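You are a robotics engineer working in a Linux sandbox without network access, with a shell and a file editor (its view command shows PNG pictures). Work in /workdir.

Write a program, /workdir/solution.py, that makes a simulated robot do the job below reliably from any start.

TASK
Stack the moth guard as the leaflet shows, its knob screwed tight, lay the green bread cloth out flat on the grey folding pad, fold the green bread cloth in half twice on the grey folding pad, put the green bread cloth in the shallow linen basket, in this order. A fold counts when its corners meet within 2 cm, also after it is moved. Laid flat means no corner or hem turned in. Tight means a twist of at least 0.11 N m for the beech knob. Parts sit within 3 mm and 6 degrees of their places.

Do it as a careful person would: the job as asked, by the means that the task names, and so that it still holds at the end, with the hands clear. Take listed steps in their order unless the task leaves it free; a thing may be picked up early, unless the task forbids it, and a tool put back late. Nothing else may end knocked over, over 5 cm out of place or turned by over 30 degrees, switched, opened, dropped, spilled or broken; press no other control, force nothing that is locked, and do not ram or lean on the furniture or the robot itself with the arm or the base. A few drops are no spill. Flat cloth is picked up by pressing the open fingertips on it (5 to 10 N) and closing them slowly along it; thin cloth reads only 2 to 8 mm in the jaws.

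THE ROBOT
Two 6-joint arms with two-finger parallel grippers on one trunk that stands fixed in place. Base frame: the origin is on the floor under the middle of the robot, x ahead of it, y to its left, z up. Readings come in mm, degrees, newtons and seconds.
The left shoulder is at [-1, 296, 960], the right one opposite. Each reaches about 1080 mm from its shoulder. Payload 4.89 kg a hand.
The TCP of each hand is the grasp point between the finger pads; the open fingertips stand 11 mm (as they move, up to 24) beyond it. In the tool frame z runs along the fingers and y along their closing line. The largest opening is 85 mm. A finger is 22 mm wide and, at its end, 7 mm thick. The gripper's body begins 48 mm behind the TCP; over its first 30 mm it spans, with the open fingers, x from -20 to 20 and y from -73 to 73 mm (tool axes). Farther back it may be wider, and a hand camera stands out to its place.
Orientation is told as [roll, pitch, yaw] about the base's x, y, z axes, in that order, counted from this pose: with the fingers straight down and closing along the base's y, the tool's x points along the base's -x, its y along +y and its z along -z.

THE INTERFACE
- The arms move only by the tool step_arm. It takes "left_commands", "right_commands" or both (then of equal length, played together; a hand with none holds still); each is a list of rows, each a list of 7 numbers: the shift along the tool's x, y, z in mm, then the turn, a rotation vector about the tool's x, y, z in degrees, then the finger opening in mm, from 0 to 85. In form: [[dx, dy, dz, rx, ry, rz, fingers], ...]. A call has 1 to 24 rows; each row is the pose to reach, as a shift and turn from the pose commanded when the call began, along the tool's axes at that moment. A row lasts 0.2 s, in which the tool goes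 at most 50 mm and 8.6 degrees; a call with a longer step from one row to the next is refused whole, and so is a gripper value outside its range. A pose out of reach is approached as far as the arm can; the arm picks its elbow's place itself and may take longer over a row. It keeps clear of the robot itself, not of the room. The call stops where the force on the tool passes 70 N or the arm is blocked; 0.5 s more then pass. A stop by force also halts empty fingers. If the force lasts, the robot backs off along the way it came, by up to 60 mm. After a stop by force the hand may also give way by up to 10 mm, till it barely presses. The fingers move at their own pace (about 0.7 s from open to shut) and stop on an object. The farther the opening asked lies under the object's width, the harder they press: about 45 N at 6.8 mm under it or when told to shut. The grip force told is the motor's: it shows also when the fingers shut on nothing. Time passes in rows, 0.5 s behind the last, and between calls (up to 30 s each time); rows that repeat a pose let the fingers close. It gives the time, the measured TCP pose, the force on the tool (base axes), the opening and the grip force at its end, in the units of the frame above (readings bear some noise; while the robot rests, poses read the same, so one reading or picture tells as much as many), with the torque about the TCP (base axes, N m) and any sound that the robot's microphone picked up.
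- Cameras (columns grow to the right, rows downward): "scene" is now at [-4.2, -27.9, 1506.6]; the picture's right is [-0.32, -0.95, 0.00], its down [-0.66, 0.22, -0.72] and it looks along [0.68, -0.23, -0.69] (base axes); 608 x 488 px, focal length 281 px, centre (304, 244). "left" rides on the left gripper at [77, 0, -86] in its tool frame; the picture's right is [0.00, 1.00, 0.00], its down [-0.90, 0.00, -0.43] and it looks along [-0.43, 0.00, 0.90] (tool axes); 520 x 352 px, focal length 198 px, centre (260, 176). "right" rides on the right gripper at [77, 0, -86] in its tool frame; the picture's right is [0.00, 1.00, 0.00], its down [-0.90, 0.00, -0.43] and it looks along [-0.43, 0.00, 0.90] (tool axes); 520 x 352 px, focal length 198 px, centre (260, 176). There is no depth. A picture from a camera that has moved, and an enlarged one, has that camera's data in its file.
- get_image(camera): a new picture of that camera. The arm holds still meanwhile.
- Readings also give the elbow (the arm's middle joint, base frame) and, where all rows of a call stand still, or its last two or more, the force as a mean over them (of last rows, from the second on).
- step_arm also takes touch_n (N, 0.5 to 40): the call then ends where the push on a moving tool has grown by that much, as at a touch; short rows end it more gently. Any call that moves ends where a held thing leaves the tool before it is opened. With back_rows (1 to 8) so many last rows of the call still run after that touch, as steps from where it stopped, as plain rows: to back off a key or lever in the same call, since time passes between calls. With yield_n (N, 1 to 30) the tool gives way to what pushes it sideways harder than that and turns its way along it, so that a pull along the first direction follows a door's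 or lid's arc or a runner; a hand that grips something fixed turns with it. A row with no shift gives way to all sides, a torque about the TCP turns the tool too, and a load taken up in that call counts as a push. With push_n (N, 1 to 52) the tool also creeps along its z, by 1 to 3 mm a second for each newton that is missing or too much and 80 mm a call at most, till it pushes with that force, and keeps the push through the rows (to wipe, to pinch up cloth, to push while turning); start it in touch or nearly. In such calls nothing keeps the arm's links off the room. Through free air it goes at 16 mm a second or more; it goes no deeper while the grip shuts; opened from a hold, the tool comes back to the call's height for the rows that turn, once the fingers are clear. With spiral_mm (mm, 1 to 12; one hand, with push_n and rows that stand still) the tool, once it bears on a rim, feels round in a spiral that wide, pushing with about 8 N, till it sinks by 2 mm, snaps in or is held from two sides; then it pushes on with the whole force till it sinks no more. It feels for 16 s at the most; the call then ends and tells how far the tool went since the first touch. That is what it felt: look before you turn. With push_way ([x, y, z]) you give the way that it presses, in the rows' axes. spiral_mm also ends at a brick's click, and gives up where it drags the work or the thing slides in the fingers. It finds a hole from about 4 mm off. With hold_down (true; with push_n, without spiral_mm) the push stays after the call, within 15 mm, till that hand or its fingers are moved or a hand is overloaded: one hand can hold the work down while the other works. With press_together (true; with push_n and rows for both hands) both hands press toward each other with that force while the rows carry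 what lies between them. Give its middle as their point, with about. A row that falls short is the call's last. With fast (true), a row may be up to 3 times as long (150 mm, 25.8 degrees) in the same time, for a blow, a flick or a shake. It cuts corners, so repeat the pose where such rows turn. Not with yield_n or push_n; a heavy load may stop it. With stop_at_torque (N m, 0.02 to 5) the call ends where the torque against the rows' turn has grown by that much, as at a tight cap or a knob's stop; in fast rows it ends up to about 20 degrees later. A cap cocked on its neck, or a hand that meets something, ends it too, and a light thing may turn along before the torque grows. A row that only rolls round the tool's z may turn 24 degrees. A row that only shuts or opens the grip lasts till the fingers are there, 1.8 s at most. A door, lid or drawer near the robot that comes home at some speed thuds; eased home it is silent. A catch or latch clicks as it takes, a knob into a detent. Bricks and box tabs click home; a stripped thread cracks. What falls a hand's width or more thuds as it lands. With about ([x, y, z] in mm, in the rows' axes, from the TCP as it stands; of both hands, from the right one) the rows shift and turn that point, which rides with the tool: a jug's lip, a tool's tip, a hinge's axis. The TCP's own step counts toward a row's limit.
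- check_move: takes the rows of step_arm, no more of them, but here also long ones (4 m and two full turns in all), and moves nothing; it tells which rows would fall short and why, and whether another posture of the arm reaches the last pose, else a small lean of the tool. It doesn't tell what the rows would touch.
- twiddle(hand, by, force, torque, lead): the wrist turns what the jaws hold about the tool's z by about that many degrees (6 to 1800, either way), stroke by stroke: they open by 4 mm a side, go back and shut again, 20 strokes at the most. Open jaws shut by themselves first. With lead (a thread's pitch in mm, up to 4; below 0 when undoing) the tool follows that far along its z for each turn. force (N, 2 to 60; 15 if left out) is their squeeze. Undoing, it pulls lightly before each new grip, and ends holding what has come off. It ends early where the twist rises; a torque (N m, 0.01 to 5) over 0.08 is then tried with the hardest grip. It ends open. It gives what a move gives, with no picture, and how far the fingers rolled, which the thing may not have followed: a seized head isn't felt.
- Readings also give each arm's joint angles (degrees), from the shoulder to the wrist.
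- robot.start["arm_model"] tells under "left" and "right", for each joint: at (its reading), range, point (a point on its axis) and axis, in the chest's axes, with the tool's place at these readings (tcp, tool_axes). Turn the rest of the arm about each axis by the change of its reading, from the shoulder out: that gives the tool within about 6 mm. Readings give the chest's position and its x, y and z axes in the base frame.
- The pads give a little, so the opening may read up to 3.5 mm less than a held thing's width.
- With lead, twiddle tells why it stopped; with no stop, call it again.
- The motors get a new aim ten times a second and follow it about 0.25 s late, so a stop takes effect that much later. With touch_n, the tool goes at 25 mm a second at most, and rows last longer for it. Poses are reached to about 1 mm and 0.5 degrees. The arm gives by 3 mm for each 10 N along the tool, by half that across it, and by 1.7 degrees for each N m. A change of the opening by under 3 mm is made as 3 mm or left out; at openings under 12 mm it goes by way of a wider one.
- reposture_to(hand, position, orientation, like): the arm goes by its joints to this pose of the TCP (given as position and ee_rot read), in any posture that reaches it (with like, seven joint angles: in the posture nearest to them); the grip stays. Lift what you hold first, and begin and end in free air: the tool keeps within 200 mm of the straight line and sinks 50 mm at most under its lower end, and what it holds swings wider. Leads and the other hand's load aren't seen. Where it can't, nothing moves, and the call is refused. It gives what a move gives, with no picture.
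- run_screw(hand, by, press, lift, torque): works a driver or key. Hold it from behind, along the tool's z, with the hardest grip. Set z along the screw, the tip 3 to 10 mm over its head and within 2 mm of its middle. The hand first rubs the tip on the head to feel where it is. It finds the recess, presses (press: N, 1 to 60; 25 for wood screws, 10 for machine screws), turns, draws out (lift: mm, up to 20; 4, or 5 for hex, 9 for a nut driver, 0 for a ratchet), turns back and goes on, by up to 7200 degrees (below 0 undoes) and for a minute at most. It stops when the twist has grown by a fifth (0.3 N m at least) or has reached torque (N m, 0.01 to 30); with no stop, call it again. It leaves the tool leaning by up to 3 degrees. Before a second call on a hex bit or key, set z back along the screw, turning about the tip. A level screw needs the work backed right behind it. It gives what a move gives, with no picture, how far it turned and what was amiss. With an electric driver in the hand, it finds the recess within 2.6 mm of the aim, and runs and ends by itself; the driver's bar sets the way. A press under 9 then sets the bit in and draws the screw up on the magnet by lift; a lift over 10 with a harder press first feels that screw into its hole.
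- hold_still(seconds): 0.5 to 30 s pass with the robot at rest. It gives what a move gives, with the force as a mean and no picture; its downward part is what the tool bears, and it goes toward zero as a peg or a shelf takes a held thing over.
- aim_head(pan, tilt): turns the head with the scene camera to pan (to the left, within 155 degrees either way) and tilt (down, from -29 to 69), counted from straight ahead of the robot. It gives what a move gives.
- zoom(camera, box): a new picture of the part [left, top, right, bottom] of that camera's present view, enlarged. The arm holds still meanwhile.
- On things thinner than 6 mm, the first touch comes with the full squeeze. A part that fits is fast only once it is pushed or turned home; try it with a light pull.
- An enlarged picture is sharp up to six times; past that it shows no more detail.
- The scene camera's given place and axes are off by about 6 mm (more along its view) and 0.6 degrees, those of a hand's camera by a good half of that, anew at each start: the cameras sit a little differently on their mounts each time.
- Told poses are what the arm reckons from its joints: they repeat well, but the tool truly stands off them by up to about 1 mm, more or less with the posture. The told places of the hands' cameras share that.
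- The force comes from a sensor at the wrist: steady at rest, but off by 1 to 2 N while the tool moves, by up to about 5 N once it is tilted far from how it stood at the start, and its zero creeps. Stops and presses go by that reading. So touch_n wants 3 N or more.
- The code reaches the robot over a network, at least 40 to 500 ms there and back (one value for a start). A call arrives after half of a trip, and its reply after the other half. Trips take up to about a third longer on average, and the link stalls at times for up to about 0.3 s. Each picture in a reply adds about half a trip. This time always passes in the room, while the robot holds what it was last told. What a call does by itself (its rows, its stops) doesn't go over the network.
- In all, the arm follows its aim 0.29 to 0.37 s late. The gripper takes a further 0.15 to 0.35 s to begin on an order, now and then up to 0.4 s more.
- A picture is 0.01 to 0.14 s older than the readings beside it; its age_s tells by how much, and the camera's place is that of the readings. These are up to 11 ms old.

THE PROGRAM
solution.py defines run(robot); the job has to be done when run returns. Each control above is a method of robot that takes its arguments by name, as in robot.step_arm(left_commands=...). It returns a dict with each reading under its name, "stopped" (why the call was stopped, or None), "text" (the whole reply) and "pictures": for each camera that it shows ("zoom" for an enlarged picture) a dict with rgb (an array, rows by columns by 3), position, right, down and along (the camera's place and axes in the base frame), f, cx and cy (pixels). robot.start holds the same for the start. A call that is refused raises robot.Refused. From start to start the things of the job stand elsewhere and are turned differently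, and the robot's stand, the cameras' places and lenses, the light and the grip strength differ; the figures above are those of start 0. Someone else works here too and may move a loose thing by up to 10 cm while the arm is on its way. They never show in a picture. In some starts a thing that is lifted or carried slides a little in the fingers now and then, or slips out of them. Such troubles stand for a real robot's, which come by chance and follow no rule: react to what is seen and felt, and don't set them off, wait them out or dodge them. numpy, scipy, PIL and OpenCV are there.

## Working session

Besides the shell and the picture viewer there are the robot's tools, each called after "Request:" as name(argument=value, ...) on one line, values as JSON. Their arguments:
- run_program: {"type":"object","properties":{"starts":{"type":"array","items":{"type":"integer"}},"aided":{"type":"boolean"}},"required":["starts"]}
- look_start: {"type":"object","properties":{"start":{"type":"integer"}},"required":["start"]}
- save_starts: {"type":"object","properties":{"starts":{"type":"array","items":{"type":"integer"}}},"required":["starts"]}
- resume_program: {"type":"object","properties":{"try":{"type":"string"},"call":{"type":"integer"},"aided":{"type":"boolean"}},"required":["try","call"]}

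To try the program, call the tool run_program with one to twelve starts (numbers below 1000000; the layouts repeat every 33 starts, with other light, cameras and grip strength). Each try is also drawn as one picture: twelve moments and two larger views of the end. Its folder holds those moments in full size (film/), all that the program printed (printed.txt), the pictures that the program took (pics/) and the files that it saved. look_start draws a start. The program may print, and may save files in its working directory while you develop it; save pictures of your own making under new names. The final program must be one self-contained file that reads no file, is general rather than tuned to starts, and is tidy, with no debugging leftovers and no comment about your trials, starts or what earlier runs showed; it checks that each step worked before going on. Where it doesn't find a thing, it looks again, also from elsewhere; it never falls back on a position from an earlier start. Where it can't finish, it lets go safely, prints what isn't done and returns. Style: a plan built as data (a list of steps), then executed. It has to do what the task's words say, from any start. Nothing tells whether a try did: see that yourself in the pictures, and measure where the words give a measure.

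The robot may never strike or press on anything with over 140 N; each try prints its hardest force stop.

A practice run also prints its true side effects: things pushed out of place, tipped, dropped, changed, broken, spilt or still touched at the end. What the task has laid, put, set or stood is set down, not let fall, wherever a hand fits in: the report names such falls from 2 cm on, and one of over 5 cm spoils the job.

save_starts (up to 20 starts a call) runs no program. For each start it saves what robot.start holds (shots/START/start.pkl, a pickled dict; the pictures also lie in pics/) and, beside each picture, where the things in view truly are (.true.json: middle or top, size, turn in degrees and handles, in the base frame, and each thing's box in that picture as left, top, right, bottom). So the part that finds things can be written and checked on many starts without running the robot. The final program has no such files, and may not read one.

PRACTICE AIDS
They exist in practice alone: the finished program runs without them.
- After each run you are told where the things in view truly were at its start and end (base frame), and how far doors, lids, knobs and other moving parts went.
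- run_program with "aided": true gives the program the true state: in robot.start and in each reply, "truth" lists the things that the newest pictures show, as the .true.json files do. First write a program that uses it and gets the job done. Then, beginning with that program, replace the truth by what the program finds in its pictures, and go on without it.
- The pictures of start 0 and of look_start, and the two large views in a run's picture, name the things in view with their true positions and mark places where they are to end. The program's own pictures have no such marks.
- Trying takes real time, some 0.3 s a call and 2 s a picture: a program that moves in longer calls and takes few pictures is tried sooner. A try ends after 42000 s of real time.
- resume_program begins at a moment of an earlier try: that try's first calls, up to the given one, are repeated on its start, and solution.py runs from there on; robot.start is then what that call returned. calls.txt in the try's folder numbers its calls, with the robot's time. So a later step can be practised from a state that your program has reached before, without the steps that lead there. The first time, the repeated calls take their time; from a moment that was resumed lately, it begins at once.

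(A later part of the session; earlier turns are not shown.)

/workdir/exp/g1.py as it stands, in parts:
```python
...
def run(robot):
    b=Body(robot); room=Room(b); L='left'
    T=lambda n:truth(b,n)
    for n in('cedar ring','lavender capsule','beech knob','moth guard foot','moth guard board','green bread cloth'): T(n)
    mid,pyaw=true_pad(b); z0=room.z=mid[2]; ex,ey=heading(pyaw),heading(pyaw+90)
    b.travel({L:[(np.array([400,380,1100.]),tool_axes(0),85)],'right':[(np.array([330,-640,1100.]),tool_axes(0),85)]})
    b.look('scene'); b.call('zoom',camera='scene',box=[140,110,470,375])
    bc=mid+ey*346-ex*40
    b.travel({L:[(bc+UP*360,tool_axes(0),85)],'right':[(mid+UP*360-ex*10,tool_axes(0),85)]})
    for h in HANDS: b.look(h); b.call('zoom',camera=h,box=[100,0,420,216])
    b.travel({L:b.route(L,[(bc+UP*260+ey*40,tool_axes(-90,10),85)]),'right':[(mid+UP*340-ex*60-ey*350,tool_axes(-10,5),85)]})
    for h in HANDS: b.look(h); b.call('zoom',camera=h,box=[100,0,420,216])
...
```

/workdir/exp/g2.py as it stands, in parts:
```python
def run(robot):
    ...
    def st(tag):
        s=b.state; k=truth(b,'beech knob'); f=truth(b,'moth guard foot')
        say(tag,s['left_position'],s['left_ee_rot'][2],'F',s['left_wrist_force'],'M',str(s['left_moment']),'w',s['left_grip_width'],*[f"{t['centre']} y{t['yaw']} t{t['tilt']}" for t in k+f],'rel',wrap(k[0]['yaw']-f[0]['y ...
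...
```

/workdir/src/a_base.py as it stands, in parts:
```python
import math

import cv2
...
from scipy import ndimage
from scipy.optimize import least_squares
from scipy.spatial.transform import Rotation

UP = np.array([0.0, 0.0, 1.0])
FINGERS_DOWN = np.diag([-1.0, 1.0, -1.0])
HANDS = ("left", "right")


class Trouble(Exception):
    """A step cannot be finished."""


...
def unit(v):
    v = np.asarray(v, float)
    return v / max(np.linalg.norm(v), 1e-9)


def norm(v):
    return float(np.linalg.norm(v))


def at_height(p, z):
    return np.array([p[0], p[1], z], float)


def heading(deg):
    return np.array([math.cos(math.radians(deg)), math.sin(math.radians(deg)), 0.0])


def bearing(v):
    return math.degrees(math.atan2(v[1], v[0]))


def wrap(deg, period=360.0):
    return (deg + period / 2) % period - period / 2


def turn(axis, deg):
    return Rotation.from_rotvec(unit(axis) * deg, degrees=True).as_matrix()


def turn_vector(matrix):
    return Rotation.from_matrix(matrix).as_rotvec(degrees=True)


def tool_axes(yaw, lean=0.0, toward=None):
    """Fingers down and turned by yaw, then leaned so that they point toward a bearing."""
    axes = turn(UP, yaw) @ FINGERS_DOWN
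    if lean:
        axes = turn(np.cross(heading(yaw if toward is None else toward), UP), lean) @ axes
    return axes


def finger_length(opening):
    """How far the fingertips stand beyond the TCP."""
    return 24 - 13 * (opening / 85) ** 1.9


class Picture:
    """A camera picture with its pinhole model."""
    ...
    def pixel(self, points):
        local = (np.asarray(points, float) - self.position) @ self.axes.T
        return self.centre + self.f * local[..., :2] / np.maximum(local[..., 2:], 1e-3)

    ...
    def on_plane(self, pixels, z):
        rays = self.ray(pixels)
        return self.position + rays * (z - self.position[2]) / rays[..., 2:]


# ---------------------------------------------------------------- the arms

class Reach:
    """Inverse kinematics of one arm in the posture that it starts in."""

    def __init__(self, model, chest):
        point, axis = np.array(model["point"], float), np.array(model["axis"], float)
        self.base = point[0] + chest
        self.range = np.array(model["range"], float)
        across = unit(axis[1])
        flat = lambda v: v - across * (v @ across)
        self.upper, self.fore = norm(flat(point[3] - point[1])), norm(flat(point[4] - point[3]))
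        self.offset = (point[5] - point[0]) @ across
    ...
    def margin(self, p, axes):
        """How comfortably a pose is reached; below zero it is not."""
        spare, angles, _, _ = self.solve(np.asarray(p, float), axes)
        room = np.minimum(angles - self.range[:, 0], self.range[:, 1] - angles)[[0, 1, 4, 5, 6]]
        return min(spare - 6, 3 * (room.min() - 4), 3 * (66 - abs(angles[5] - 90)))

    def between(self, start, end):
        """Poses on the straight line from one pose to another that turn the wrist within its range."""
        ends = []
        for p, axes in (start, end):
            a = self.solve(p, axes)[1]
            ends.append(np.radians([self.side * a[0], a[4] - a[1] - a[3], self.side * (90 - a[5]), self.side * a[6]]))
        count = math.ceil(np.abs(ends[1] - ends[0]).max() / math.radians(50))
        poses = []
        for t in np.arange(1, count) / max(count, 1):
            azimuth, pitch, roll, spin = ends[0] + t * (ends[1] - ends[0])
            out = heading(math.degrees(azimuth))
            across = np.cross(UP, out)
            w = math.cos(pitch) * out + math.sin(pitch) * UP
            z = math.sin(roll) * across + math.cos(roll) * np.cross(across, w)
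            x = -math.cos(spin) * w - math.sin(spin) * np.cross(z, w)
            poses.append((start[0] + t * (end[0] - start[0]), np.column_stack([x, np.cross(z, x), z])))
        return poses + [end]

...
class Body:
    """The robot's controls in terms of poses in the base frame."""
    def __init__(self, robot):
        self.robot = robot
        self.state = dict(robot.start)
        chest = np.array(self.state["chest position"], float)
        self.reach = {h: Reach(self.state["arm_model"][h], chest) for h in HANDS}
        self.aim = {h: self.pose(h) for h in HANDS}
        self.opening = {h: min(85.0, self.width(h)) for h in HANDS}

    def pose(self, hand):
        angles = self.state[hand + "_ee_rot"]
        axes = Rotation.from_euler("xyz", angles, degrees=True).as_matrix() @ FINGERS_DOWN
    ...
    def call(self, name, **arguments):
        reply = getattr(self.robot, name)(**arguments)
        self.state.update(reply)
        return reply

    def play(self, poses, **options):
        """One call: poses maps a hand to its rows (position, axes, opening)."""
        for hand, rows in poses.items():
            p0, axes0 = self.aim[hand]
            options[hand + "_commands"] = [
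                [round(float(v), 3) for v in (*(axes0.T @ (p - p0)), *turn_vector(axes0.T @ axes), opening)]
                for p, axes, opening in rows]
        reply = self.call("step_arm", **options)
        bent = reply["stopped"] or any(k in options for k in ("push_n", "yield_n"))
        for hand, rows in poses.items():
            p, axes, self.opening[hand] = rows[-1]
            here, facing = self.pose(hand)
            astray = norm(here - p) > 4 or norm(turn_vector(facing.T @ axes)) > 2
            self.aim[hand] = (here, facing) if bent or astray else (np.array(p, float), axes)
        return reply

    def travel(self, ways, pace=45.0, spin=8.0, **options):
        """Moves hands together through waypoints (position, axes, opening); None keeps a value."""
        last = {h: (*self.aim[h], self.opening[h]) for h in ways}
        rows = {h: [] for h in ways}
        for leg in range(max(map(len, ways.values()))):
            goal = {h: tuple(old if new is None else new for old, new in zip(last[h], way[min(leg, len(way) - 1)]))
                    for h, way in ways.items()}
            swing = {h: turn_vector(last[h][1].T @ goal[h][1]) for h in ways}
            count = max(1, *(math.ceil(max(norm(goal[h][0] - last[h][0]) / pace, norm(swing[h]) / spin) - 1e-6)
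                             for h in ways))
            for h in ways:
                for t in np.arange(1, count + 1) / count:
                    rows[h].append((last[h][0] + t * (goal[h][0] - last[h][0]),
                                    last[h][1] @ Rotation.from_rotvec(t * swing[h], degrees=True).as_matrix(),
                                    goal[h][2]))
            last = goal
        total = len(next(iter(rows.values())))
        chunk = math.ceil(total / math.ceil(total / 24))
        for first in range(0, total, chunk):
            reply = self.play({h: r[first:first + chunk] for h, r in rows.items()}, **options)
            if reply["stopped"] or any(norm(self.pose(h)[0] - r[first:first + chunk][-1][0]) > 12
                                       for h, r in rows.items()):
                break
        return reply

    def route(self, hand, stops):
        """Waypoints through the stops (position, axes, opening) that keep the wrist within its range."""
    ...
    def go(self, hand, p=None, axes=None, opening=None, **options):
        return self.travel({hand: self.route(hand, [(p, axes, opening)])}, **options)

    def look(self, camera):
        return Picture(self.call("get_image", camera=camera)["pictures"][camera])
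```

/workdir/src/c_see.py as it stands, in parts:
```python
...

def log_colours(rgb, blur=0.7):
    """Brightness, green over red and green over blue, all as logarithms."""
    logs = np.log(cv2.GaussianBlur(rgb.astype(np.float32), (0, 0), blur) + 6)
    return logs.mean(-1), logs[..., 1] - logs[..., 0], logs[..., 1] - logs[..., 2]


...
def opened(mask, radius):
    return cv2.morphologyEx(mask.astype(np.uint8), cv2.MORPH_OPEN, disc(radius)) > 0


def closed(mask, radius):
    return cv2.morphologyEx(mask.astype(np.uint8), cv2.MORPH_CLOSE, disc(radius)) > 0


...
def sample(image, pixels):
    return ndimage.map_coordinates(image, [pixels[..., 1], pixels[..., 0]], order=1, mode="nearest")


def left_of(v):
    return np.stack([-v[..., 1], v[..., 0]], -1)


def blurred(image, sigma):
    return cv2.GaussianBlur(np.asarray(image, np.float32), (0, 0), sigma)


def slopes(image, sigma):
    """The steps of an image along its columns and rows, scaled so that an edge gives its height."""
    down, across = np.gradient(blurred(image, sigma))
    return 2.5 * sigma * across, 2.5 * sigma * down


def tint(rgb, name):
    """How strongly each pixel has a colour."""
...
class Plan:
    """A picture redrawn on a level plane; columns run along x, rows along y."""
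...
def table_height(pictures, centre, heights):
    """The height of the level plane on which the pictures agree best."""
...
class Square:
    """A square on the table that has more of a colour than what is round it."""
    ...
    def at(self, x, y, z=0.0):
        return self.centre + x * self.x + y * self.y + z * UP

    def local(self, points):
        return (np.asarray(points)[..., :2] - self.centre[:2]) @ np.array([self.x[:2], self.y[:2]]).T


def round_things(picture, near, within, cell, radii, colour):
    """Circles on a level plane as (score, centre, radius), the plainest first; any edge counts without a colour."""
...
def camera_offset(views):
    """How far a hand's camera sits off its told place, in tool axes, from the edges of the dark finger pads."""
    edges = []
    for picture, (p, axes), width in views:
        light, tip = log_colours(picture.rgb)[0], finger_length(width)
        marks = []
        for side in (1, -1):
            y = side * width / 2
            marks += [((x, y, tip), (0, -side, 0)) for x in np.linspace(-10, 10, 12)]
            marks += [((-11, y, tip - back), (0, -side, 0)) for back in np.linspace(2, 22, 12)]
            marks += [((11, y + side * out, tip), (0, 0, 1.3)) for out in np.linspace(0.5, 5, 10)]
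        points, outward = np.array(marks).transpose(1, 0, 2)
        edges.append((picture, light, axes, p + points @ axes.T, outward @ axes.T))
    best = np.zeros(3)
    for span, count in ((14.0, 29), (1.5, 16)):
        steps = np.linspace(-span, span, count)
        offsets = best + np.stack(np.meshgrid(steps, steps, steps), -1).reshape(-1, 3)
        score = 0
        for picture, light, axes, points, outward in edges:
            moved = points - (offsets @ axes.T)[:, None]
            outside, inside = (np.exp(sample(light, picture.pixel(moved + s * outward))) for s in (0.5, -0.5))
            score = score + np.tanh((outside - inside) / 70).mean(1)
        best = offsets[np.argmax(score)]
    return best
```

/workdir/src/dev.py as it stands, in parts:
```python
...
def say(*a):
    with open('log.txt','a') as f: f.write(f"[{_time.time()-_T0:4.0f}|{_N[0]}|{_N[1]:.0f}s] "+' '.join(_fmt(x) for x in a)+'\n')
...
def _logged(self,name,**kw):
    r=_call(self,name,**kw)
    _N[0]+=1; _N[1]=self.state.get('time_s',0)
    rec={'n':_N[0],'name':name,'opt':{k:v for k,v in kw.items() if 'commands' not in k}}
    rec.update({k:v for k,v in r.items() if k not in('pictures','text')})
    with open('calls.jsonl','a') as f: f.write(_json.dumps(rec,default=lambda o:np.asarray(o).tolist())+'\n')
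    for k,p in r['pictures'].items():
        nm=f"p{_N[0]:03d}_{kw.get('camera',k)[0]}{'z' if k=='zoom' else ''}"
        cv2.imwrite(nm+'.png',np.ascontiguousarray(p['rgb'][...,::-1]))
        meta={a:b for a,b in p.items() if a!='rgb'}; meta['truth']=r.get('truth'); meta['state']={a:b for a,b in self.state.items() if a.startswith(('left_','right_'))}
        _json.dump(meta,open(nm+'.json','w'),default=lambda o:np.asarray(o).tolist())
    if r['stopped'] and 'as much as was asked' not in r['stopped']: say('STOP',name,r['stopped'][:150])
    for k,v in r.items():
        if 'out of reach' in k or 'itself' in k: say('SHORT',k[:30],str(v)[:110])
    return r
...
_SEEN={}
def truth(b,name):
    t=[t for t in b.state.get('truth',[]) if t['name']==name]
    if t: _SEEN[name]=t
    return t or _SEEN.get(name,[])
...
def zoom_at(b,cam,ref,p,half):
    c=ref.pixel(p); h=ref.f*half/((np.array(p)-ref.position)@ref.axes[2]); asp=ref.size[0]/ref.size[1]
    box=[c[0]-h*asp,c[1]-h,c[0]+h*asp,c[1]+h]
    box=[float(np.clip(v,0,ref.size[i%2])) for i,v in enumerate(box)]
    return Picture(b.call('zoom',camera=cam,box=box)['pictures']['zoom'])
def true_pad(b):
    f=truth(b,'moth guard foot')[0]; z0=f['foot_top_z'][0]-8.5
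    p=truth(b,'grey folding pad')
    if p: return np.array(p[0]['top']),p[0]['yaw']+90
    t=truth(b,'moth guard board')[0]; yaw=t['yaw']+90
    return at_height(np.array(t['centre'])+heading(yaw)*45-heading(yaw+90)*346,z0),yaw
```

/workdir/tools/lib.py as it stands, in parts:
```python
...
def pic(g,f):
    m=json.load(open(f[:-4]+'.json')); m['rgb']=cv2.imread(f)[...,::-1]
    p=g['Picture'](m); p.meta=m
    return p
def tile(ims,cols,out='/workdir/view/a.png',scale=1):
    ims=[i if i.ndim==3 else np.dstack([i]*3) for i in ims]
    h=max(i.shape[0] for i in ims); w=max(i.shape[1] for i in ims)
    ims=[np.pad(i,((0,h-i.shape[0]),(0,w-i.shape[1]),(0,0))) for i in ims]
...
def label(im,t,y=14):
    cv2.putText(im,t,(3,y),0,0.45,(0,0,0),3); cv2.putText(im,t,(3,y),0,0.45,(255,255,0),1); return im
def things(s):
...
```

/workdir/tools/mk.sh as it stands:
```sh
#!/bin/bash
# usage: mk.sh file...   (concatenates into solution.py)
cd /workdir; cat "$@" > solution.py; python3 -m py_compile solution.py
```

View /workdir/view/a.png

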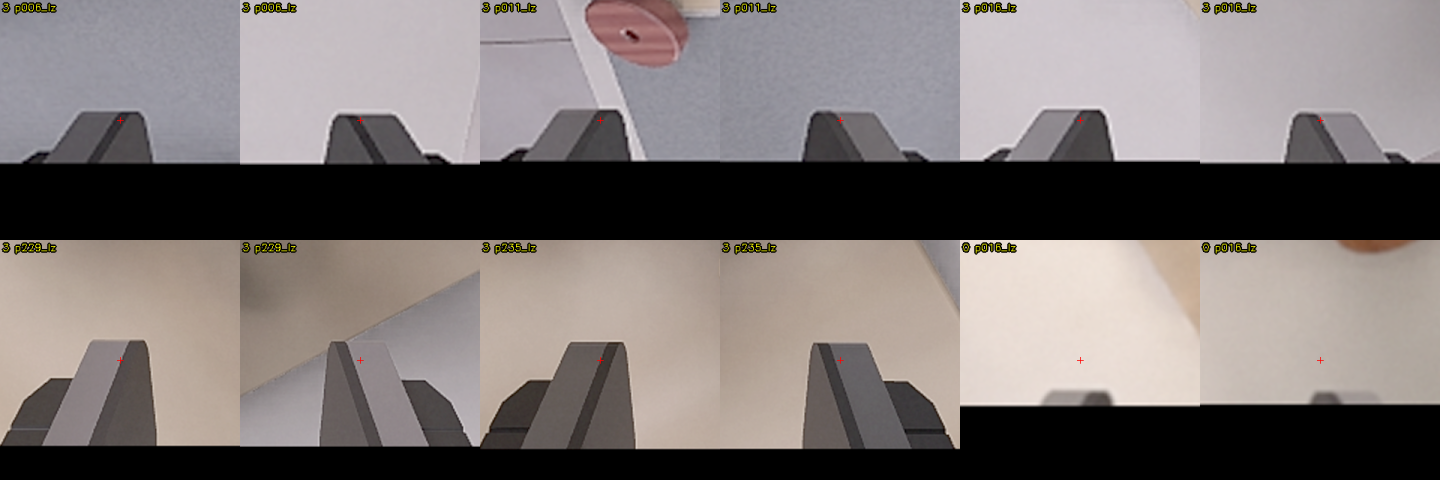

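```bash
cd /workdir && python3 - <<'E'
import sys; sys.path.insert(0,'tools')
from lib import *
R=[]
for s in range(33):
    T=things(s); f=T['moth guard foot'][0]['size']; k=f[2]/142
    R.append([k,f[0]/k,*(T[n][0]['size'][i]/k for n in('cedar ring','lavender capsule','beech knob') for i in(0,2))])
print(np.mean(R,0).round(2),np.std(R,0).round(2),np.min(R,0)[0],np.max(R,0)[0])
s=open('src/a_base.py').read()
s=s.replace('''class Trouble(Exception):
    """A step cannot be finished."""
''','''class Miss(Exception):
    """An attempt at a step did not work out."""
''')
s=s.replace('''            poses.append((start[0] + t * (end[0] - start[0]), np.column_stack([x, np.cross(z, x), z])))
''','''            p, axes = start[0] + t * (end[0] - start[0]), np.column_stack([x, np.cross(z, x), z])
            poses.append((p + 1.3 * min(0, self.solve(p, axes)[0] - 20) * out, axes))
''')
s=s.replace('''math.radians(50))''','''math.radians(35))''')
s=s.replace('''        self.opening = {h: min(85.0, self.width(h)) for h in HANDS}
''','''        self.opening = {h: min(85.0, self.width(h)) for h in HANDS}
        self.first = {h: (Picture(robot.start["pictures"][h]), self.pose(h), self.width(h)) for h in HANDS}
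        self.camera_offset = {h: np.zeros(3) for h in HANDS}
''')
a=s.index('        bent = reply["stopped"]'); b=s.index('    def travel')
s=s[:a]+'''        bent = reply["stopped"] or any(k in options for k in ("push_n", "yield_n"))
        for hand, rows in poses.items():
            p, axes, self.opening[hand] = rows[-1]
            here, facing = self.pose(hand)
            astray = norm(here - p) > 3 or norm(turn_vector(facing.T @ axes)) > 2
            self.aim[hand] = (here, facing) if bent or astray else (np.array(p, float), axes)
        if reply["stopped"] and "asked" not in reply["stopped"]:
            raise Miss(reply["stopped"])
        return reply

'''+s[b:]
s=s.replace('''            if reply["stopped"] or any(norm(self.pose(h)[0] - r[first:first + chunk][-1][0]) > 12
                                       for h, r in rows.items()):
                break
''','''            if reply["stopped"]:
                break
            if any(norm(self.pose(h)[0] - r[first:first + chunk][-1][0]) > 20 for h, r in rows.items()):
                raise Miss("a hand did not reach its place")
''')
s=s.replace('''pace=45.0, spin=8.0, **options''','''pace=42.0, **options''')
s=s.replace('''            count = max(1, *(math.ceil(max(norm(goal[h][0] - last[h][0]) / pace, norm(swing[h]) / spin) - 1e-6)
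                             for h in ways))
''','''            count = 1
            for h in ways:
                shift = norm(goal[h][0] - last[h][0])
                spin = 22 if shift < 1e-3 and norm(swing[h][:2]) < 1e-3 else 8
                count = max(count, math.ceil(max(shift / pace, norm(swing[h]) / spin) - 1e-6))
''')
a=s.index('    def look(self')
s=s[:a]+'''    def camera(self, hand, pose):
        """Where a hand's camera is, and its axes, with the tool at a pose."""
        picture, (p, axes), _ = self.first[hand]
        change = pose[1] @ axes.T
        return pose[0] + change @ (picture.position - p) + pose[1] @ self.camera_offset[hand], picture.axes @ change.T

    def look(self, camera, point=None, radius=None):
        """A new picture, enlarged round a point if one is given."""
        if camera not in HANDS:
            return Picture(self.call("get_image", camera=camera)["pictures"][camera])
        p, axes = self.pose(camera)
        if point is None:
            picture = Picture(self.call("get_image", camera=camera)["pictures"][camera])
        else:
            whole = copy.copy(self.first[camera][0])
            whole.position, whole.axes = self.camera(camera, (p, axes))
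            sight = unit(point - whole.position)
            marks = whole.pixel([point + s * radius * unit(np.cross(sight, a)) for a in whole.axes[:2] for s in (1, -1)])
            size = whole.size * np.clip((np.ptp(marks, axis=0) / whole.size).max(), 1 / 6, 0.98)
            corner = np.clip((marks.min(0) + marks.max(0) - size) / 2, 0, whole.size - size)
            box = [round(float(v)) for v in (*corner, *(corner + size))]
            picture = Picture(self.call("zoom", camera=camera, box=box)["pictures"]["zoom"])
        picture.position += axes @ self.camera_offset[camera]
        picture.hide_hand(p, axes, self.width(camera))
        return picture
'''
s=s.replace('''        return self.position + rays * (z - self.position[2]) / rays[..., 2:]
''','''        return self.position + rays * (z - self.position[2]) / rays[..., 2:]

    def hide_hand(self, p, axes, opening):
        """Marks the pixels that the camera's own gripper covers."""
        half, tip = opening / 2, finger_length(opening)
        blocks = [(12, [(half - 1, tip + 1), (half + 8, tip + 1), (half - 1, tip - 40), (half + 9, tip - 40)]),
                  (19, [(half + 2, tip - 24), (half + 16, tip - 24), (half - 6, tip - 44), (8, -56), (73, -56)]),
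                  (20, [(0, -46), (40, -46), (0, -70), (73, -70)])]
        covered = np.zeros(self.free.shape, np.uint8)
        for depth, outline in blocks:
            for side in (1, -1):
                corners = np.array([(x, side * y, z) for y, z in outline for x in (depth, -depth)])
                cv2.fillConvexPoly(covered, cv2.convexHull(self.pixel(p + corners @ axes.T).astype(np.int32)), 1)
        self.free = covered == 0
''')
s=s.replace('import math\n','import copy\nimport math\n',1).replace('from scipy.optimize import least_squares\n','')
open('src/a_base.py','w').write(s)

s=open('src/c_see.py').read()
s=s.replace("    return best\n","    return best + PAD_EDGE_BIAS\n")
s=s.replace("def log_colours","PAD_EDGE_BIAS = np.array([-0.3, 0.0, -1.4])\n\n\ndef log_colours",1)
s+='''

def upright_rod(pictures, near, heights, radius):
    """Where a thin upright rod stands, from its two edges in pictures from different sides; and how plain it is."""
    steps = np.arange(-14, 14, 0.2)
    places = np.stack(np.meshgrid(steps, steps), -1) + near[:2]
    across, scores = np.arange(-26, 26, 0.1), []
    for picture in pictures:
        sight = near[:2] - picture.position[:2]
        side = np.r_[left_of(unit(sight)), 0]
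        pixels = picture.pixel(at_height(near, 0) + across[:, None] * side + np.linspace(*heights, 40)[:, None, None] * UP)
        step = np.linalg.norm([slopes(sample(c, pixels), 2.5)[0] for c in log_colours(picture.rgb)], axis=0)
        edge = (step / (step + 0.2)).mean(0)
        reach = places - picture.position[:2]
        scale = norm(sight) / (reach @ unit(sight))
        edges = [np.interp((reach @ side[:2] + s * radius) * scale, across, edge) for s in (1, -1)]
        beyond = [np.interp((reach @ side[:2] + s * (radius + 1.3)) * scale, across, edge) for s in (1, -1)]
        scores.append(0.6 * np.min(edges, 0) + 0.4 * np.mean(edges, 0) - 0.6 * np.max(beyond, 0))
    best = np.unravel_index(np.argmax(np.sum(scores, 0)), places.shape[:2])
    return at_height(places[best], near[2]), min(score[best] for score in scores)
'''
open('src/c_see.py','w').write(s)
E
cat > src/b_room.py <<'E'


# ---------------------------------------------------------------- the table and what stands on it

class Room:
    """The table, pad and basket; what a hand must keep clear of is listed as upright posts (x, y, top, radius)."""

    def __init__(self, body):
        self.body = body
        self.z = np.mean([body.pose(h)[0][2] for h in HANDS]) - 320
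        self.pad = self.basket = None
        self.posts = {}

    def clearance(self, hand, p, axes, opening, ignore=()):
        """The gap in mm between a hand at a pose and the nearest thing."""
        balls = self.body.reach[hand].balls(np.asarray(p, float), axes, opening)
        gap = (balls[:, 2] - balls[:, 3])[balls[:, 3] > 15].min() - self.z
        posts = [post for name, group in self.posts.items() if name not in ignore for post in group]
        if posts:
            posts = np.array(posts, float)
            beside = np.linalg.norm(balls[:, None, :2] - posts[:, :2], axis=-1) - posts[:, 3]
            above = balls[:, 2:3] - posts[:, 2]
            apart = np.where((beside > 0) & (above > 0), np.hypot(beside, above), np.maximum(beside, above))
            gap = min(gap, (apart - balls[:, 3:]).min())
        return float(gap)

    def ease(self, hand, poses, opening, ignore=()):
        """The least of spare reach and clearance over some poses; below zero they will not do."""
        return min(min(self.body.reach[hand].margin(p, axes), self.clearance(hand, p, axes, opening, ignore))
                   for p, axes in poses)

    def twist(self, hand, pose):
        """How far the wrist has to roll to get to a pose."""
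        solve = self.body.reach[hand].solve
        return abs(solve(*pose)[1][6] - solve(*self.body.aim[hand])[1][6])

    def over(self, hand, p, axes, opening=None, height=225):
        """Waypoints up to a height above the table, across and down to a pose."""
        here, facing = self.body.aim[hand]
        stops = []
        for place, turned, wide in ((here, facing, None), (p, axes, opening)):
            if place[2] < self.z + height - 10:
                up = at_height(place, self.z + height)
                lack = min(0, self.body.reach[hand].solve(up, turned)[0] - 4)
                stops.append((up + 1.3 * lack * unit(at_height(up - self.body.reach[hand].base, 0)), turned, wide))
        return self.body.route(hand, stops + [(p, axes, opening)])

    def hop(self, hand, p, axes, opening=None, height=225, **options):
        return self.body.travel({hand: self.over(hand, p, axes, opening, height)}, **options)

    def park(self, *hands):
        """Takes hands out of the way, each in front of its own shoulder."""
        ways = {}
        for hand in hands:
            reach = self.body.reach[hand]
            place = at_height(reach.base + [380, -60 * reach.side, 0], self.z + 330)
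            if norm(self.body.aim[hand][0] - place) > 40:
                ways[hand] = self.over(hand, place, tool_axes(0), 85)
        if ways:
            self.body.travel(ways)

    def view(self, hand, point, distance, radius=None, leans=(-6, 4, -16, 14, -26, 24, -38, 36), yaws=range(-180, 180, 30)):
        """A picture of a point from as nearly above as the hand gets."""
        poses = []
        for lean in leans:
            for yaw in yaws:
                axes = tool_axes(yaw, lean)
                camera = self.body.camera(hand, (np.zeros(3), axes))[0]
                pose = point - distance * (axes @ unit([-0.115, 0, 1])) - camera, axes
                cost = abs(lean + 6) + 0.08 * self.twist(hand, pose) - 10 * min(0, self.ease(hand, [pose], 85) - 8)
                poses.append((cost, pose))
        self.hop(hand, *min(poses, key=lambda option: option[0])[1], 85)
        return self.body.look(hand, point, radius) if radius else self.body.look(hand)

    def green_heaps(self, picture, near, half):
        """The middles of green patches on the table, the largest first."""
        plan = Plan(picture, at_height(near, self.z + 30), half, 4.0)
        green = tint(plan.rgb, "green")
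        mask = plan.seen & (green - ndimage.median_filter(green[::8, ::8], 15).repeat(8, 0).repeat(8, 1)
                            [:len(green), :len(green)] > 0.14)
        labels, count = ndimage.label(opened(closed(mask, 3), 4))
        patches = sorted((plan.xy[labels == k + 1] for k in range(count)), key=len, reverse=True)
        return [patch for patch in patches if len(patch) > 250]

    def survey(self):
        """Finds the table's height, the pad under the cloth and the basket."""
        body = self.body
        self.park(*HANDS)
        heaps = self.green_heaps(body.look("scene"), np.array([520.0, 0, 0]), 680)
        ahead = [np.array([760.0, y, self.z]) for y in (-300, -80, -520)]
        for near in [at_height(heap.mean(0), self.z) for heap in heaps[:2]] + ahead:
            views = [body.first["right"]]
            for shift in (0, -240):
                picture = self.view("right", near + [0, shift, 0], 470, leans=(0, 10, 20, 30), yaws=(0,))
                views.append((picture, body.pose("right"), body.width("right")))
            pictures = [view[0] for view in views[1:]]
            if not body.camera_offset["right"].any():
                body.camera_offset["right"] = camera_offset(views)
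                for picture, (_, axes), _ in views[1:]:
                    picture.position += axes @ body.camera_offset["right"]
            z = table_height(pictures, near, self.z + np.arange(-130, 130, 4.0))
            pad = Square(pictures[0], at_height(near, z), 190, (400, 480), "slate")
            heaps = self.green_heaps(pictures[0], pad.centre, 300)
            if pad.score > 0.3 and heaps:
                break
        else:
            raise Miss("the pad with the cloth is not in sight")
        self.pad, self.z = pad, z
        self.posts["cloth"] = [(*xy, z + 85, 16) for xy in heaps[0][::24]]
        self.posts["leaflet"] = [(*pad.at(pad.half + back, y)[:2], z + top, 30)
                                 for y in range(-190, 191, 38) for back, top in ((10, 110), (50, 280))]
        self.find_basket(pictures[1])
        self.touch_pad()

    def find_basket(self, picture=None):
        """Looks for the basket beside the pad."""
        near = self.basket.centre if self.basket else self.pad.at(0, -self.pad.half - 160, BASKET_HEIGHT)
        for shift in ((0, 0), (-80, 60), (80, -60), (-60, -120)):
            picture = picture or self.view("right", near + [*shift, 0], 400)
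            basket = Square(picture, near, 190, (220, 315), "brown")
            if basket.score > 0.38:
                self.basket = basket
                edge = np.linspace(-1, 1, 17) * basket.half
                self.posts["basket"] = [(*basket.at(*xy)[:2], self.z + BASKET_HEIGHT + 5, 9) for along in edge
                                        for side in edge[[0, -1]] for xy in ((along, side), (side, along))]
                return
            picture = None
        raise Miss("the basket is not in sight")

    def touch_pad(self):
        """Sets the table's height by a touch on a bare spot of the pad."""
        axes = tool_axes(0)
        spots = [self.pad.at(x, y, finger_length(0)) for x in (-185, -120, -50) for y in range(-180, 181, 60)]
        spot = max(spots, key=lambda p: self.ease("right", [(p, axes)], 0))
        self.hop("right", spot + 24 * UP, axes, 0)
        if not self.body.go("right", spot - 24 * UP, touch_n=3, pace=2)["stopped"]:
            raise Miss("the pad is not where it was seen")
        self.z = self.pad.centre[2] = self.body.pose("right")[0][2] - finger_length(0)
        self.basket.centre[2] = self.z + BASKET_HEIGHT
        self.park("right")
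E
sed -i 's/^HANDS = ("left", "right")/HANDS = ("left", "right")\nBASKET_HEIGHT = 46.0/' src/a_base.py
cat > src/e_guard.py <<'E'


# ---------------------------------------------------------------- the moth guard

Kind = namedtuple("Kind", "name colour radius height")
FOOT = Kind("foot", "dark", 32.4, 14.7)
RING = Kind("cedar ring", "red", 24.1, 13.1)
CAPSULE = Kind("lavender capsule", "purple", 20.1, 21.0)
KNOB = Kind("beech knob", None, 14.2, 23.5)
Part = namedtuple("Part", "kind centre score")


class Guard:
    """Builds the moth guard with the left hand. The kinds give proportions; the scale is measured."""

    LEAN = 50
    BOARD = 9.0

    def __init__(self, room, order):
        self.room, self.body = room, room.body
        self.length = FOOT.height + sum(kind.height for kind in order) + 0.4 * KNOB.height
        self.scale = None
        self.rod = self.base = self.top = None
        self.stacked, self.loose, self.spots = [], [], []

    @property
    def tip(self):
        return self.base + self.scale * self.length

    def circles(self, picture, kind, near, within, cell, slack=0.08):
        scales = (0.88, 1.24) if self.scale is None else (self.scale * (1 - slack), self.scale * (1 + slack))
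        return round_things(picture, near, within, cell, [kind.radius * s for s in scales], kind.colour)

    def scan(self, shift=(0, 0)):
        """Looks over the table beside the pad for the rod and the loose parts."""
        room, body = self.room, self.body
        middle = room.pad.at(shift[0] - 40, room.pad.half + 125 + shift[1], self.BOARD + 11)
        picture = room.view("left", middle, 420, 235)
        if self.scale is None:
            body.camera_offset["left"] = np.zeros(3)
            views = [body.first["left"], (body.look("left"), body.pose("left"), body.width("left"))]
            body.camera_offset["left"] = camera_offset(views)
            picture = body.look("left", middle, 235)
            sizes = [radius / kind.radius for kind in (RING, CAPSULE)
                     for score, _, radius in self.circles(picture, kind, middle, 240, 1.0) if score > 0.55]
            if not sizes:
                raise Miss("the parts of the moth guard are not in sight")
            self.scale = float(np.median(sizes))
            self.base = room.z + self.BOARD
            self.top = self.base + self.scale * FOOT.height
        if shift == (0, 0) or self.rod is None:
            self.find_stack(picture, middle)
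        self.loose = []
        for kind in (RING, CAPSULE, KNOB):
            for score, centre, _ in self.circles(picture, kind, middle, 290, 1.4):
                taken = any(norm(centre - other.centre) < self.scale * other.kind.radius + 12 for other in self.loose)
                behind = room.pad.local(centre)[0] > room.pad.half - 15 and room.pad.local(centre)[1] < room.pad.half
                if score > (0.36 if kind is KNOB else 0.45) and not (taken or behind or self.on_stack(picture, centre)):
                    self.loose.append(Part(kind, centre, score))
        self.list_posts()

    def find_stack(self, picture, middle):
        """The rod stands where the foot and the topmost part are seen one above the other."""
        seen = self.circles(picture, FOOT, at_height(middle, self.base + 11), 250, 1.4)
        if self.stacked:
            seen += self.circles(picture, self.stacked[-1], at_height(middle, self.top - 3), 250, 1.4, 0.04)
            seen += [(0.3, self.rod, 0)]
        totals = [sum(score for score, other, _ in seen if norm((other - centre)[:2]) < 9) for _, centre, _ in seen]
        if max(totals, default=0) < 0.5:
            raise Miss("the foot of the moth guard is not in sight")
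        self.rod = at_height(seen[np.argmax(totals)][1], 0)

    def on_stack(self, picture, centre):
        sight = (centre - picture.position) / (centre - picture.position)[2]
        return any(norm((centre + (z - centre[2]) * sight - self.rod)[:2]) < 31 * self.scale
                   for z in np.linspace(self.base, self.top, 12))

    def list_posts(self, without=None):
        self.room.posts["guard"] = [(*self.rod[:2], self.base + FOOT.height * self.scale, FOOT.radius * self.scale),
                                    (*self.rod[:2], self.top, RING.radius * self.scale), (*self.rod[:2], self.tip, 5)]
        self.room.posts["parts"] = [
            (*part.centre[:2], self.room.z + self.BOARD + part.kind.height * self.scale, part.kind.radius * self.scale)
            for part in self.loose if part.score > 0.45 and (without is None or norm((part.centre - without)[:2]) > 20)]

    def search(self, kind):
        """Yields places where a loose part of a kind seems to lie, looking farther round as needed."""
        for shift in ((0, 0), (-40, -300), (60, 40), (-60, 200), (-40, -480)):
            self.scan(shift)
            found = [part for part in self.loose if part.kind is kind]
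            if kind is not KNOB:
                middle = np.mean([part.centre for part in self.loose if part.score > 0.45] + [self.rod], 0)
                found.sort(key=lambda part: norm((part.centre - middle)[:2]) if not self.stacked else part.centre[0])
                found.sort(key=lambda part: part.score < 0.58)
            yield from (part.centre for part in found[:3])

    def grip_pose(self, kind, bottom, yaw, lean, rise):
        """The pose at which the lowest corners of the pads are beside a part's axis, so far above its bottom."""
        axes = tool_axes(yaw, lean)
        corner = np.array([11 * np.sign(lean), 0, finger_length(2 * kind.radius * self.scale)])
        inset = 11 * np.clip(1 - abs(lean) / 45, 0, 1) * np.sign(lean) * heading(yaw)
        return bottom + rise * UP - axes @ corner - inset, axes

    def easiest(self, kind, bottoms, options, ignore=()):
        """Of some (yaw, lean), the one that reaches a part at all the given places best."""
        def merit(option):
            poses = [self.grip_pose(kind, bottom, *option, 2) for bottom in bottoms]
            above = [(at_height(p, self.room.z + 225), axes) for p, axes in poses]
            ease = self.room.ease("left", poses + above, 2 * kind.radius * self.scale + 14, ignore)
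            return min(ease, 7) - self.room.twist("left", poses[0]) / 120 - abs(option[1]) / 40 + random.random()
        return max(options, key=merit)

    def close_look(self, kind, centre):
        """The middle of a part's underside, and the way uphill if it lies across the board's edge."""
        height, radius = kind.height * self.scale, kind.radius * self.scale
        near = at_height(centre, self.room.z + self.BOARD + (0.6 * height if kind is KNOB else height - 2))
        picture = self.body.look("left", near, radius + 26)
        found = self.circles(picture, kind, near, 20, 0.5, 0.11)
        if not found or found[0][0] < (0.3 if kind is KNOB else 0.45):
            return None, None
        plan = Plan(picture, at_height(found[0][1], self.room.z + self.BOARD), radius + 20)
        offsets = plan.xy - found[0][1][:2]
        apart = np.linalg.norm(offsets, axis=-1)
        band = plan.seen & (apart > radius + 8) & (apart < radius + 20)
        for other in self.room.posts["parts"] + self.room.posts["guard"][:1]:
            band &= np.linalg.norm(plan.xy - other[:2], axis=-1) > other[3] + 12
        yellow = blurred(tint(plan.rgb, "yellow"), 1.5)
        pale, deep = np.percentile(yellow[band], (15, 90))
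        board = band & (yellow > (pale + deep) / 2)
        tilted = deep - pale > 0.13 and board.sum() < 0.58 * band.sum()
        return at_height(found[0][1], plan.z), bearing(offsets[board].mean(0)) if tilted else None

    def grasp(self, kind, bottom, yaw, lean, rise, feel=True):
        """Lowers the open fingers round a part, feeling for what it lies on, and shuts them; gives that height."""
        body, width = self.body, 2 * kind.radius * self.scale
        p, axes = self.grip_pose(kind, bottom, yaw, lean, 0)
        body.go("left", p + (kind.height * self.scale + 12) * UP, axes, width + 14)
        if feel:
            body.travel({"left": [(p + 5 * UP, None, None)] + [(p - z * UP, None, None) for z in range(-3, 18, 2)]},
                        touch_n=3)
            spread = (finger_length(width) - finger_length(width + 14)) * math.cos(math.radians(lean))
            felt = body.pose("left")[0][2] - p[2] + spread
            if felt > 4.5:
                raise Miss(f"a finger came down on something beside the {kind.name}")
            p, bottom = p + felt * UP, bottom + felt * UP
        if body.go("left", p + rise * UP, axes, touch_n=None if feel else 4)["stopped"]:
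            raise Miss(f"a finger came down on the {kind.name}")
        body.go("left", opening=0)
        if not 0.72 * width < body.width("left") < width + 5:
            raise Miss(f"the {kind.name} is not in the jaws")
        return bottom

    def shift(self, kind, bottom, yaws):
        """Puts a part down on a level, free spot that the hand reaches with its fingers straight down."""
        room, body = self.room, self.body
        spots = self.spots + [room.pad.at(x, y) for x in (-175, -120, -60, 0) for y in (175, 120, 60, 0)]
        spot = max(spots, key=lambda s: min(25, room.ease(
            "left", [(s + z * UP, tool_axes(yaw)) for yaw in (-30, 60) for z in (24, 225)], 85)) - norm(s - bottom) / 100)
        yaw, lean = self.easiest(kind, [bottom, spot], [(y, a) for y in yaws for a in (0, 15, -15, 28, -30, -45)])
        rise = 0.3 * kind.height * self.scale - 2
        p, axes = self.grip_pose(kind, bottom, yaw, lean, rise)
        room.hop("left", p + 50 * UP, axes)
        self.grasp(kind, bottom, yaw, lean, rise, feel=False)
        p = self.grip_pose(kind, spot, yaw, lean, rise)[0]
        room.hop("left", p + 22 * UP, axes)
        body.go("left", p - 8 * UP, touch_n=3, pace=2)
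        body.go("left", opening=body.width("left") + 16)
        return spot

    def fetch(self, kind):
        """Yields the places of loose parts of a kind once they lie level, with the hand above them."""
        leaning = [(yaw, -self.LEAN) for yaw in range(50, 250, 5)]
        for centre in self.search(kind):
            self.list_posts(without=centre)
            bottom = at_height(centre, self.room.z + self.BOARD)
            for moved in (False, True):
                yaw, lean = self.easiest(kind, [bottom], leaning)
                self.room.hop("left", *self.grip_pose(kind, bottom, yaw, lean, 60), 85)
                bottom, uphill = self.close_look(kind, bottom)
                if bottom is None:
                    break
                if uphill is None or moved:
                    return bottom, yaw, lean
                bottom = self.shift(kind, bottom, [uphill + turned for turned in (-12, 0, 12, 168, 180, 192)])
            if kind is not KNOB:
                break
        raise Miss(f"no loose {kind.name} is where it was looked for")

    def sight_rod(self, poses):
        """Measures the rod's place from some poses of the hand."""
        pictures = []
        for p, axes in poses:
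            self.room.hop("left", p, axes, height=0 if pictures else 225)
            pictures.append(self.body.look("left", at_height(self.rod, self.tip - 10), 32))
        heights = max(self.top + 2, self.tip - 45), max(self.top + 7, self.tip - 5)
        rod, plainness = upright_rod(pictures, self.rod, heights, 3.0 * self.scale)
        if plainness < 0.12:
            raise Miss("the rod is not where it was")
        self.rod = rod

    def thread(self, kind):
        """Takes a ring or capsule and carries it down the rod to its seat."""
        room, body = self.room, self.body
        bottom, yaw, lean = self.fetch(kind)
        rise = 0.5 * kind.height * self.scale - 5
        bottom = self.grasp(kind, bottom, yaw, lean, rise)
        self.spots.append(bottom)
        if not self.stacked:
            self.scale = (body.width("left") + 1.6) / (2 * kind.radius)
        height = kind.height * self.scale
        yaw, _ = self.easiest(kind, [at_height(self.rod, self.top)], [(y, lean) for y in range(50, 250, 5)], ["guard"])
        p, axes = self.grip_pose(kind, at_height(self.rod, self.tip + 14), yaw, lean, rise)
        self.sight_rod([(p + 50 * heading(yaw) + side * heading(yaw + 90), axes) for side in (38, -38)])
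        for _ in range(3):
            p = self.grip_pose(kind, at_height(self.rod, self.tip), yaw, lean, rise)[0]
            face = at_height(self.rod, self.tip + height - 1.5) + body.pose("left")[0] - p
            found = self.circles(body.look("left", face, 36), kind, face, 14, 0.4)
            if not found or found[0][0] < 0.3:
                raise Miss(f"the {kind.name} has turned in the jaws")
            p = p + face - found[0][1]
            body.travel({"left": [(p + 14 * UP, axes, None), (p + 7 * UP, None, None)]})
            depth = self.tip - self.top
            downs = [*np.arange(-5, 8, 2.0), *np.linspace(9, depth - 6, 5), *np.arange(depth - 4, depth + 13, 2.0)]
            body.travel({"left": [(p - down * UP, None, None) for down in downs]}, touch_n=4)
            if p[2] - body.pose("left")[0][2] > 10:
                break
            body.go("left", p + 14 * UP)
            self.sight_rod([(p + 14 * UP + 50 * heading(yaw) + side * heading(yaw + 90), axes) for side in (30, -45)])
        else:
            raise Miss(f"the {kind.name} does not go onto the rod")
        if p[2] - body.pose("left")[0][2] < depth - 5:
            body.go("left", p - (depth + 10) * UP, touch_n=12, yield_n=2, pace=6)
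        seat = self.tip - p[2] + body.pose("left")[0][2]
        if seat > self.top + 6:
            raise Miss(f"the {kind.name} sticks on the rod")
        body.go("left", opening=2 * RING.radius * self.scale + 16)
        self.stacked.append(kind)
        self.top = seat + height
        self.list_posts()
        body.go("left", body.aim["left"][0] + 22 * UP + 25 * heading(yaw))

    def hold_foot(self):
        """The right hand takes hold of the foot, so that it does not turn along with the knob."""
        room, body = self.room, self.body

        def pose(yaw, back=0):
            p, axes = self.grip_pose(FOOT, at_height(self.rod, self.base) - 6 * heading(yaw), yaw, 49, 2.5)
            return p + back * (UP - heading(yaw)), axes
        yaw = max(range(-30, 91, 5), key=lambda y: min(
            15, room.ease("right", [pose(y), pose(y, 50)], 85, ["guard"])) - abs(y - 45) / 20)
        room.hop("right", *pose(yaw, 55), 85)
        if body.go("right", pose(yaw)[0], touch_n=4, pace=10)["stopped"]:
            if norm(body.pose("right")[0] - pose(yaw)[0]) > 6:
                raise Miss("the right hand met something on its way to the foot")
            body.go("right", pose(yaw)[0] + 3 * UP)
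        body.go("right", opening=0)
        if abs(body.width("right") - 2 * FOOT.radius * self.scale) > 9:
            raise Miss("the foot is not in the right hand's jaws")

    def roll(self, degrees, sink=0.0, step=22, **options):
        """Turns the left hand about its upright axis."""
        p, axes = self.body.aim["left"]
        shares = np.linspace(0, 1, math.ceil(abs(degrees) / step) + 1)[1:]
        return self.body.play({"left": [(p + t * sink * axes[:, 2], axes @ turn(UP, -t * degrees),
                                         self.body.opening["left"]) for t in shares]}, **options)

    def screw_knob(self):
        """Sets the knob on the rod and screws it tight."""
        room, body = self.room, self.body
        bottom = self.fetch(KNOB)[0]
        rise, width = 0.25 * KNOB.height * self.scale, 2 * KNOB.radius * self.scale
        yaw = bearing(self.rod - body.reach["left"].base) + 75
        if room.ease("left", [(bottom + z * UP, tool_axes(y)) for y in (yaw, yaw + 90) for z in (24, 225)], 50) < 8:
            bottom = self.shift(KNOB, bottom, range(-180, 180, 15))
        room.hop("left", *self.grip_pose(KNOB, bottom, yaw + 90, 0, 50))
        bottom = self.grasp(KNOB, bottom, yaw + 90, 0, rise)
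        body.go("left", opening=width + 18)
        self.roll(-90)
        body.go("left", opening=0)
        if abs(body.width("left") - width) > 3:
            raise Miss("the knob is not upright in the jaws")
        p, axes = self.grip_pose(KNOB, at_height(self.rod, self.top + 40), yaw, 0, rise)
        self.sight_rod([(p, tool_axes(yaw + turned)) for turned in (0, 80)])
        self.hold_foot()
        self.sight_rod([(p, tool_axes(yaw + turned)) for turned in (0, 80)])
        p = at_height(self.rod, p[2])
        body.go("left", p - 24 * UP)
        body.go("left", p - 42 * UP, touch_n=3, pace=1)
E
cat > exp/g3.py <<'E'
def _wrapm(cls,name,after):
    f=getattr(cls,name)
    def g(self,*a,**k):
        r=f(self,*a,**k); after(self,r,*a); return r
    setattr(cls,name,g)
def _near(b,name,p):
    t=truth(b,name)
    return min(t,key=lambda t:norm((np.array(t.get('centre',t.get('top')))-p)[:2])) if t else None
def _cl(self,r,kind,c):
    t=_near(self.body,kind.name,c)
    if t: say('look',kind.name[-4:],None if r[0] is None else (r[0]-t['centre'])[:2],'tilt',t['tilt'],r[1])
def _rod(self,r,*a):
    t=truth(self.body,'moth guard foot')[0]; say('rod',(self.rod-t['centre'])[:2],'tip',self.tip-t['foot_top_z'][1],'tilt',t['tilt'],_PL[-1])
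def _scan(self,r,*a):
    t=truth(self.body,'moth guard foot')[0]; say('scan',a,(self.rod-t['centre'])[:2],' '.join(f"{p.kind.name[-4]}{p.score:.2f}" for p in self.loose))
_PL=[0]; _ur=upright_rod
def upright_rod(*a):
    r=_ur(*a); _PL.append(float(r[1])); return r
_wrapm(Guard,'close_look',_cl); _wrapm(Guard,'sight_rod',_rod); _wrapm(Guard,'scan',_scan)
_wrapm(Guard,'grasp',lambda s,r,k,*a:say('grasp',r[2]-s.room.z,s.body.width('left')-2*k.radius*s.scale))
def run(robot):
    b=Body(robot); room=Room(b); order=[RING,CAPSULE]*3+[RING]; G=Guard(room,order)
    for n in('grey folding pad','basket','moth guard foot'): truth(b,n)
    try:
        room.survey()
        for n,q in(('grey folding pad',room.pad),('basket',room.basket)):
            t=_near(b,n,q.centre)
            say(n,q.score,*([q.centre-t['top'],wrap(q.yaw-t['yaw'],90),2*q.half-t['size'][0]] if t else []))
        for k in order:
            G.thread(k); say('top',G.top-G.base)
        G.screw_knob()
        b.look('left'); say('knob on',truth(b,'beech knob')[0]['foot_top_z'][0]-truth(b,'moth guard foot')[0]['foot_top_z'][1],np.array(truth(b,'beech knob')[0]['centre'])-truth(b,'moth guard foot')[0]['centre'])
        zoom_at(b,'scene',Picture(robot.start['pictures']['scene']),at_height(G.rod,G.top-50),170)
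    except Miss as e:
        say('MISS',e)
E
sed -i 's/^import math$/import math\nimport random\nfrom collections import namedtuple/' src/a_base.py
python3 - <<'E'
s=open('/workdir/src/a_base.py').read()
s=s.replace('reply = getattr(self.robot, name)(**arguments)','reply = getattr(self.robot, name)(**{key: value for key, value in arguments.items() if value is not None})')
open('/workdir/src/a_base.py','w').write(s)
s=open('/workdir/src/dev.py').read()
s=s.replace("    for k,p in r['pictures'].items():","    for t in {t['name'] for t in r.get('truth') or []}: _SEEN[t]=[x for x in r['truth'] if x['name']==t]\n    for k,p in r['pictures'].items():")
s=s.replace("meta['truth']=r.get('truth');","meta['truth']=r.get('truth'); meta['offset']=self.camera_offset.get(kw.get('camera')); meta['hand']=kw.get('camera');")
s=s.replace("'as much as was asked'","'asked'")
open('/workdir/src/dev.py','w').write(s)
s=open('/workdir/tools/lib.py').read()
s=s.replace("p.meta=m\n","""p.meta=m
    if m.get('offset') is not None:
        st=m['state']; h=m['hand']; ax=g['Rotation'].from_euler('xyz',st[h+'_ee_rot'],degrees=True).as_matrix()@g['FINGERS_DOWN']
        p.position=p.position+ax@m['offset']; p.hide_hand(np.array(st[h+'_position']),ax,st[h+'_grip_width'])
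""")
open('/workdir/tools/lib.py','w').write(s)
E
tools/mk.sh src/a_base.py src/c_see.py src/b_room.py src/e_guard.py src/dev.py exp/g3.py
```

```text
[ 1.06 64.94 47.77 13.33 40.05 21.05 28.64 23.88] [0.05 0.32 0.29 0.3  0.29 0.31 0.23 0.28] 0.9788732394366197 1.1338028169014085
```

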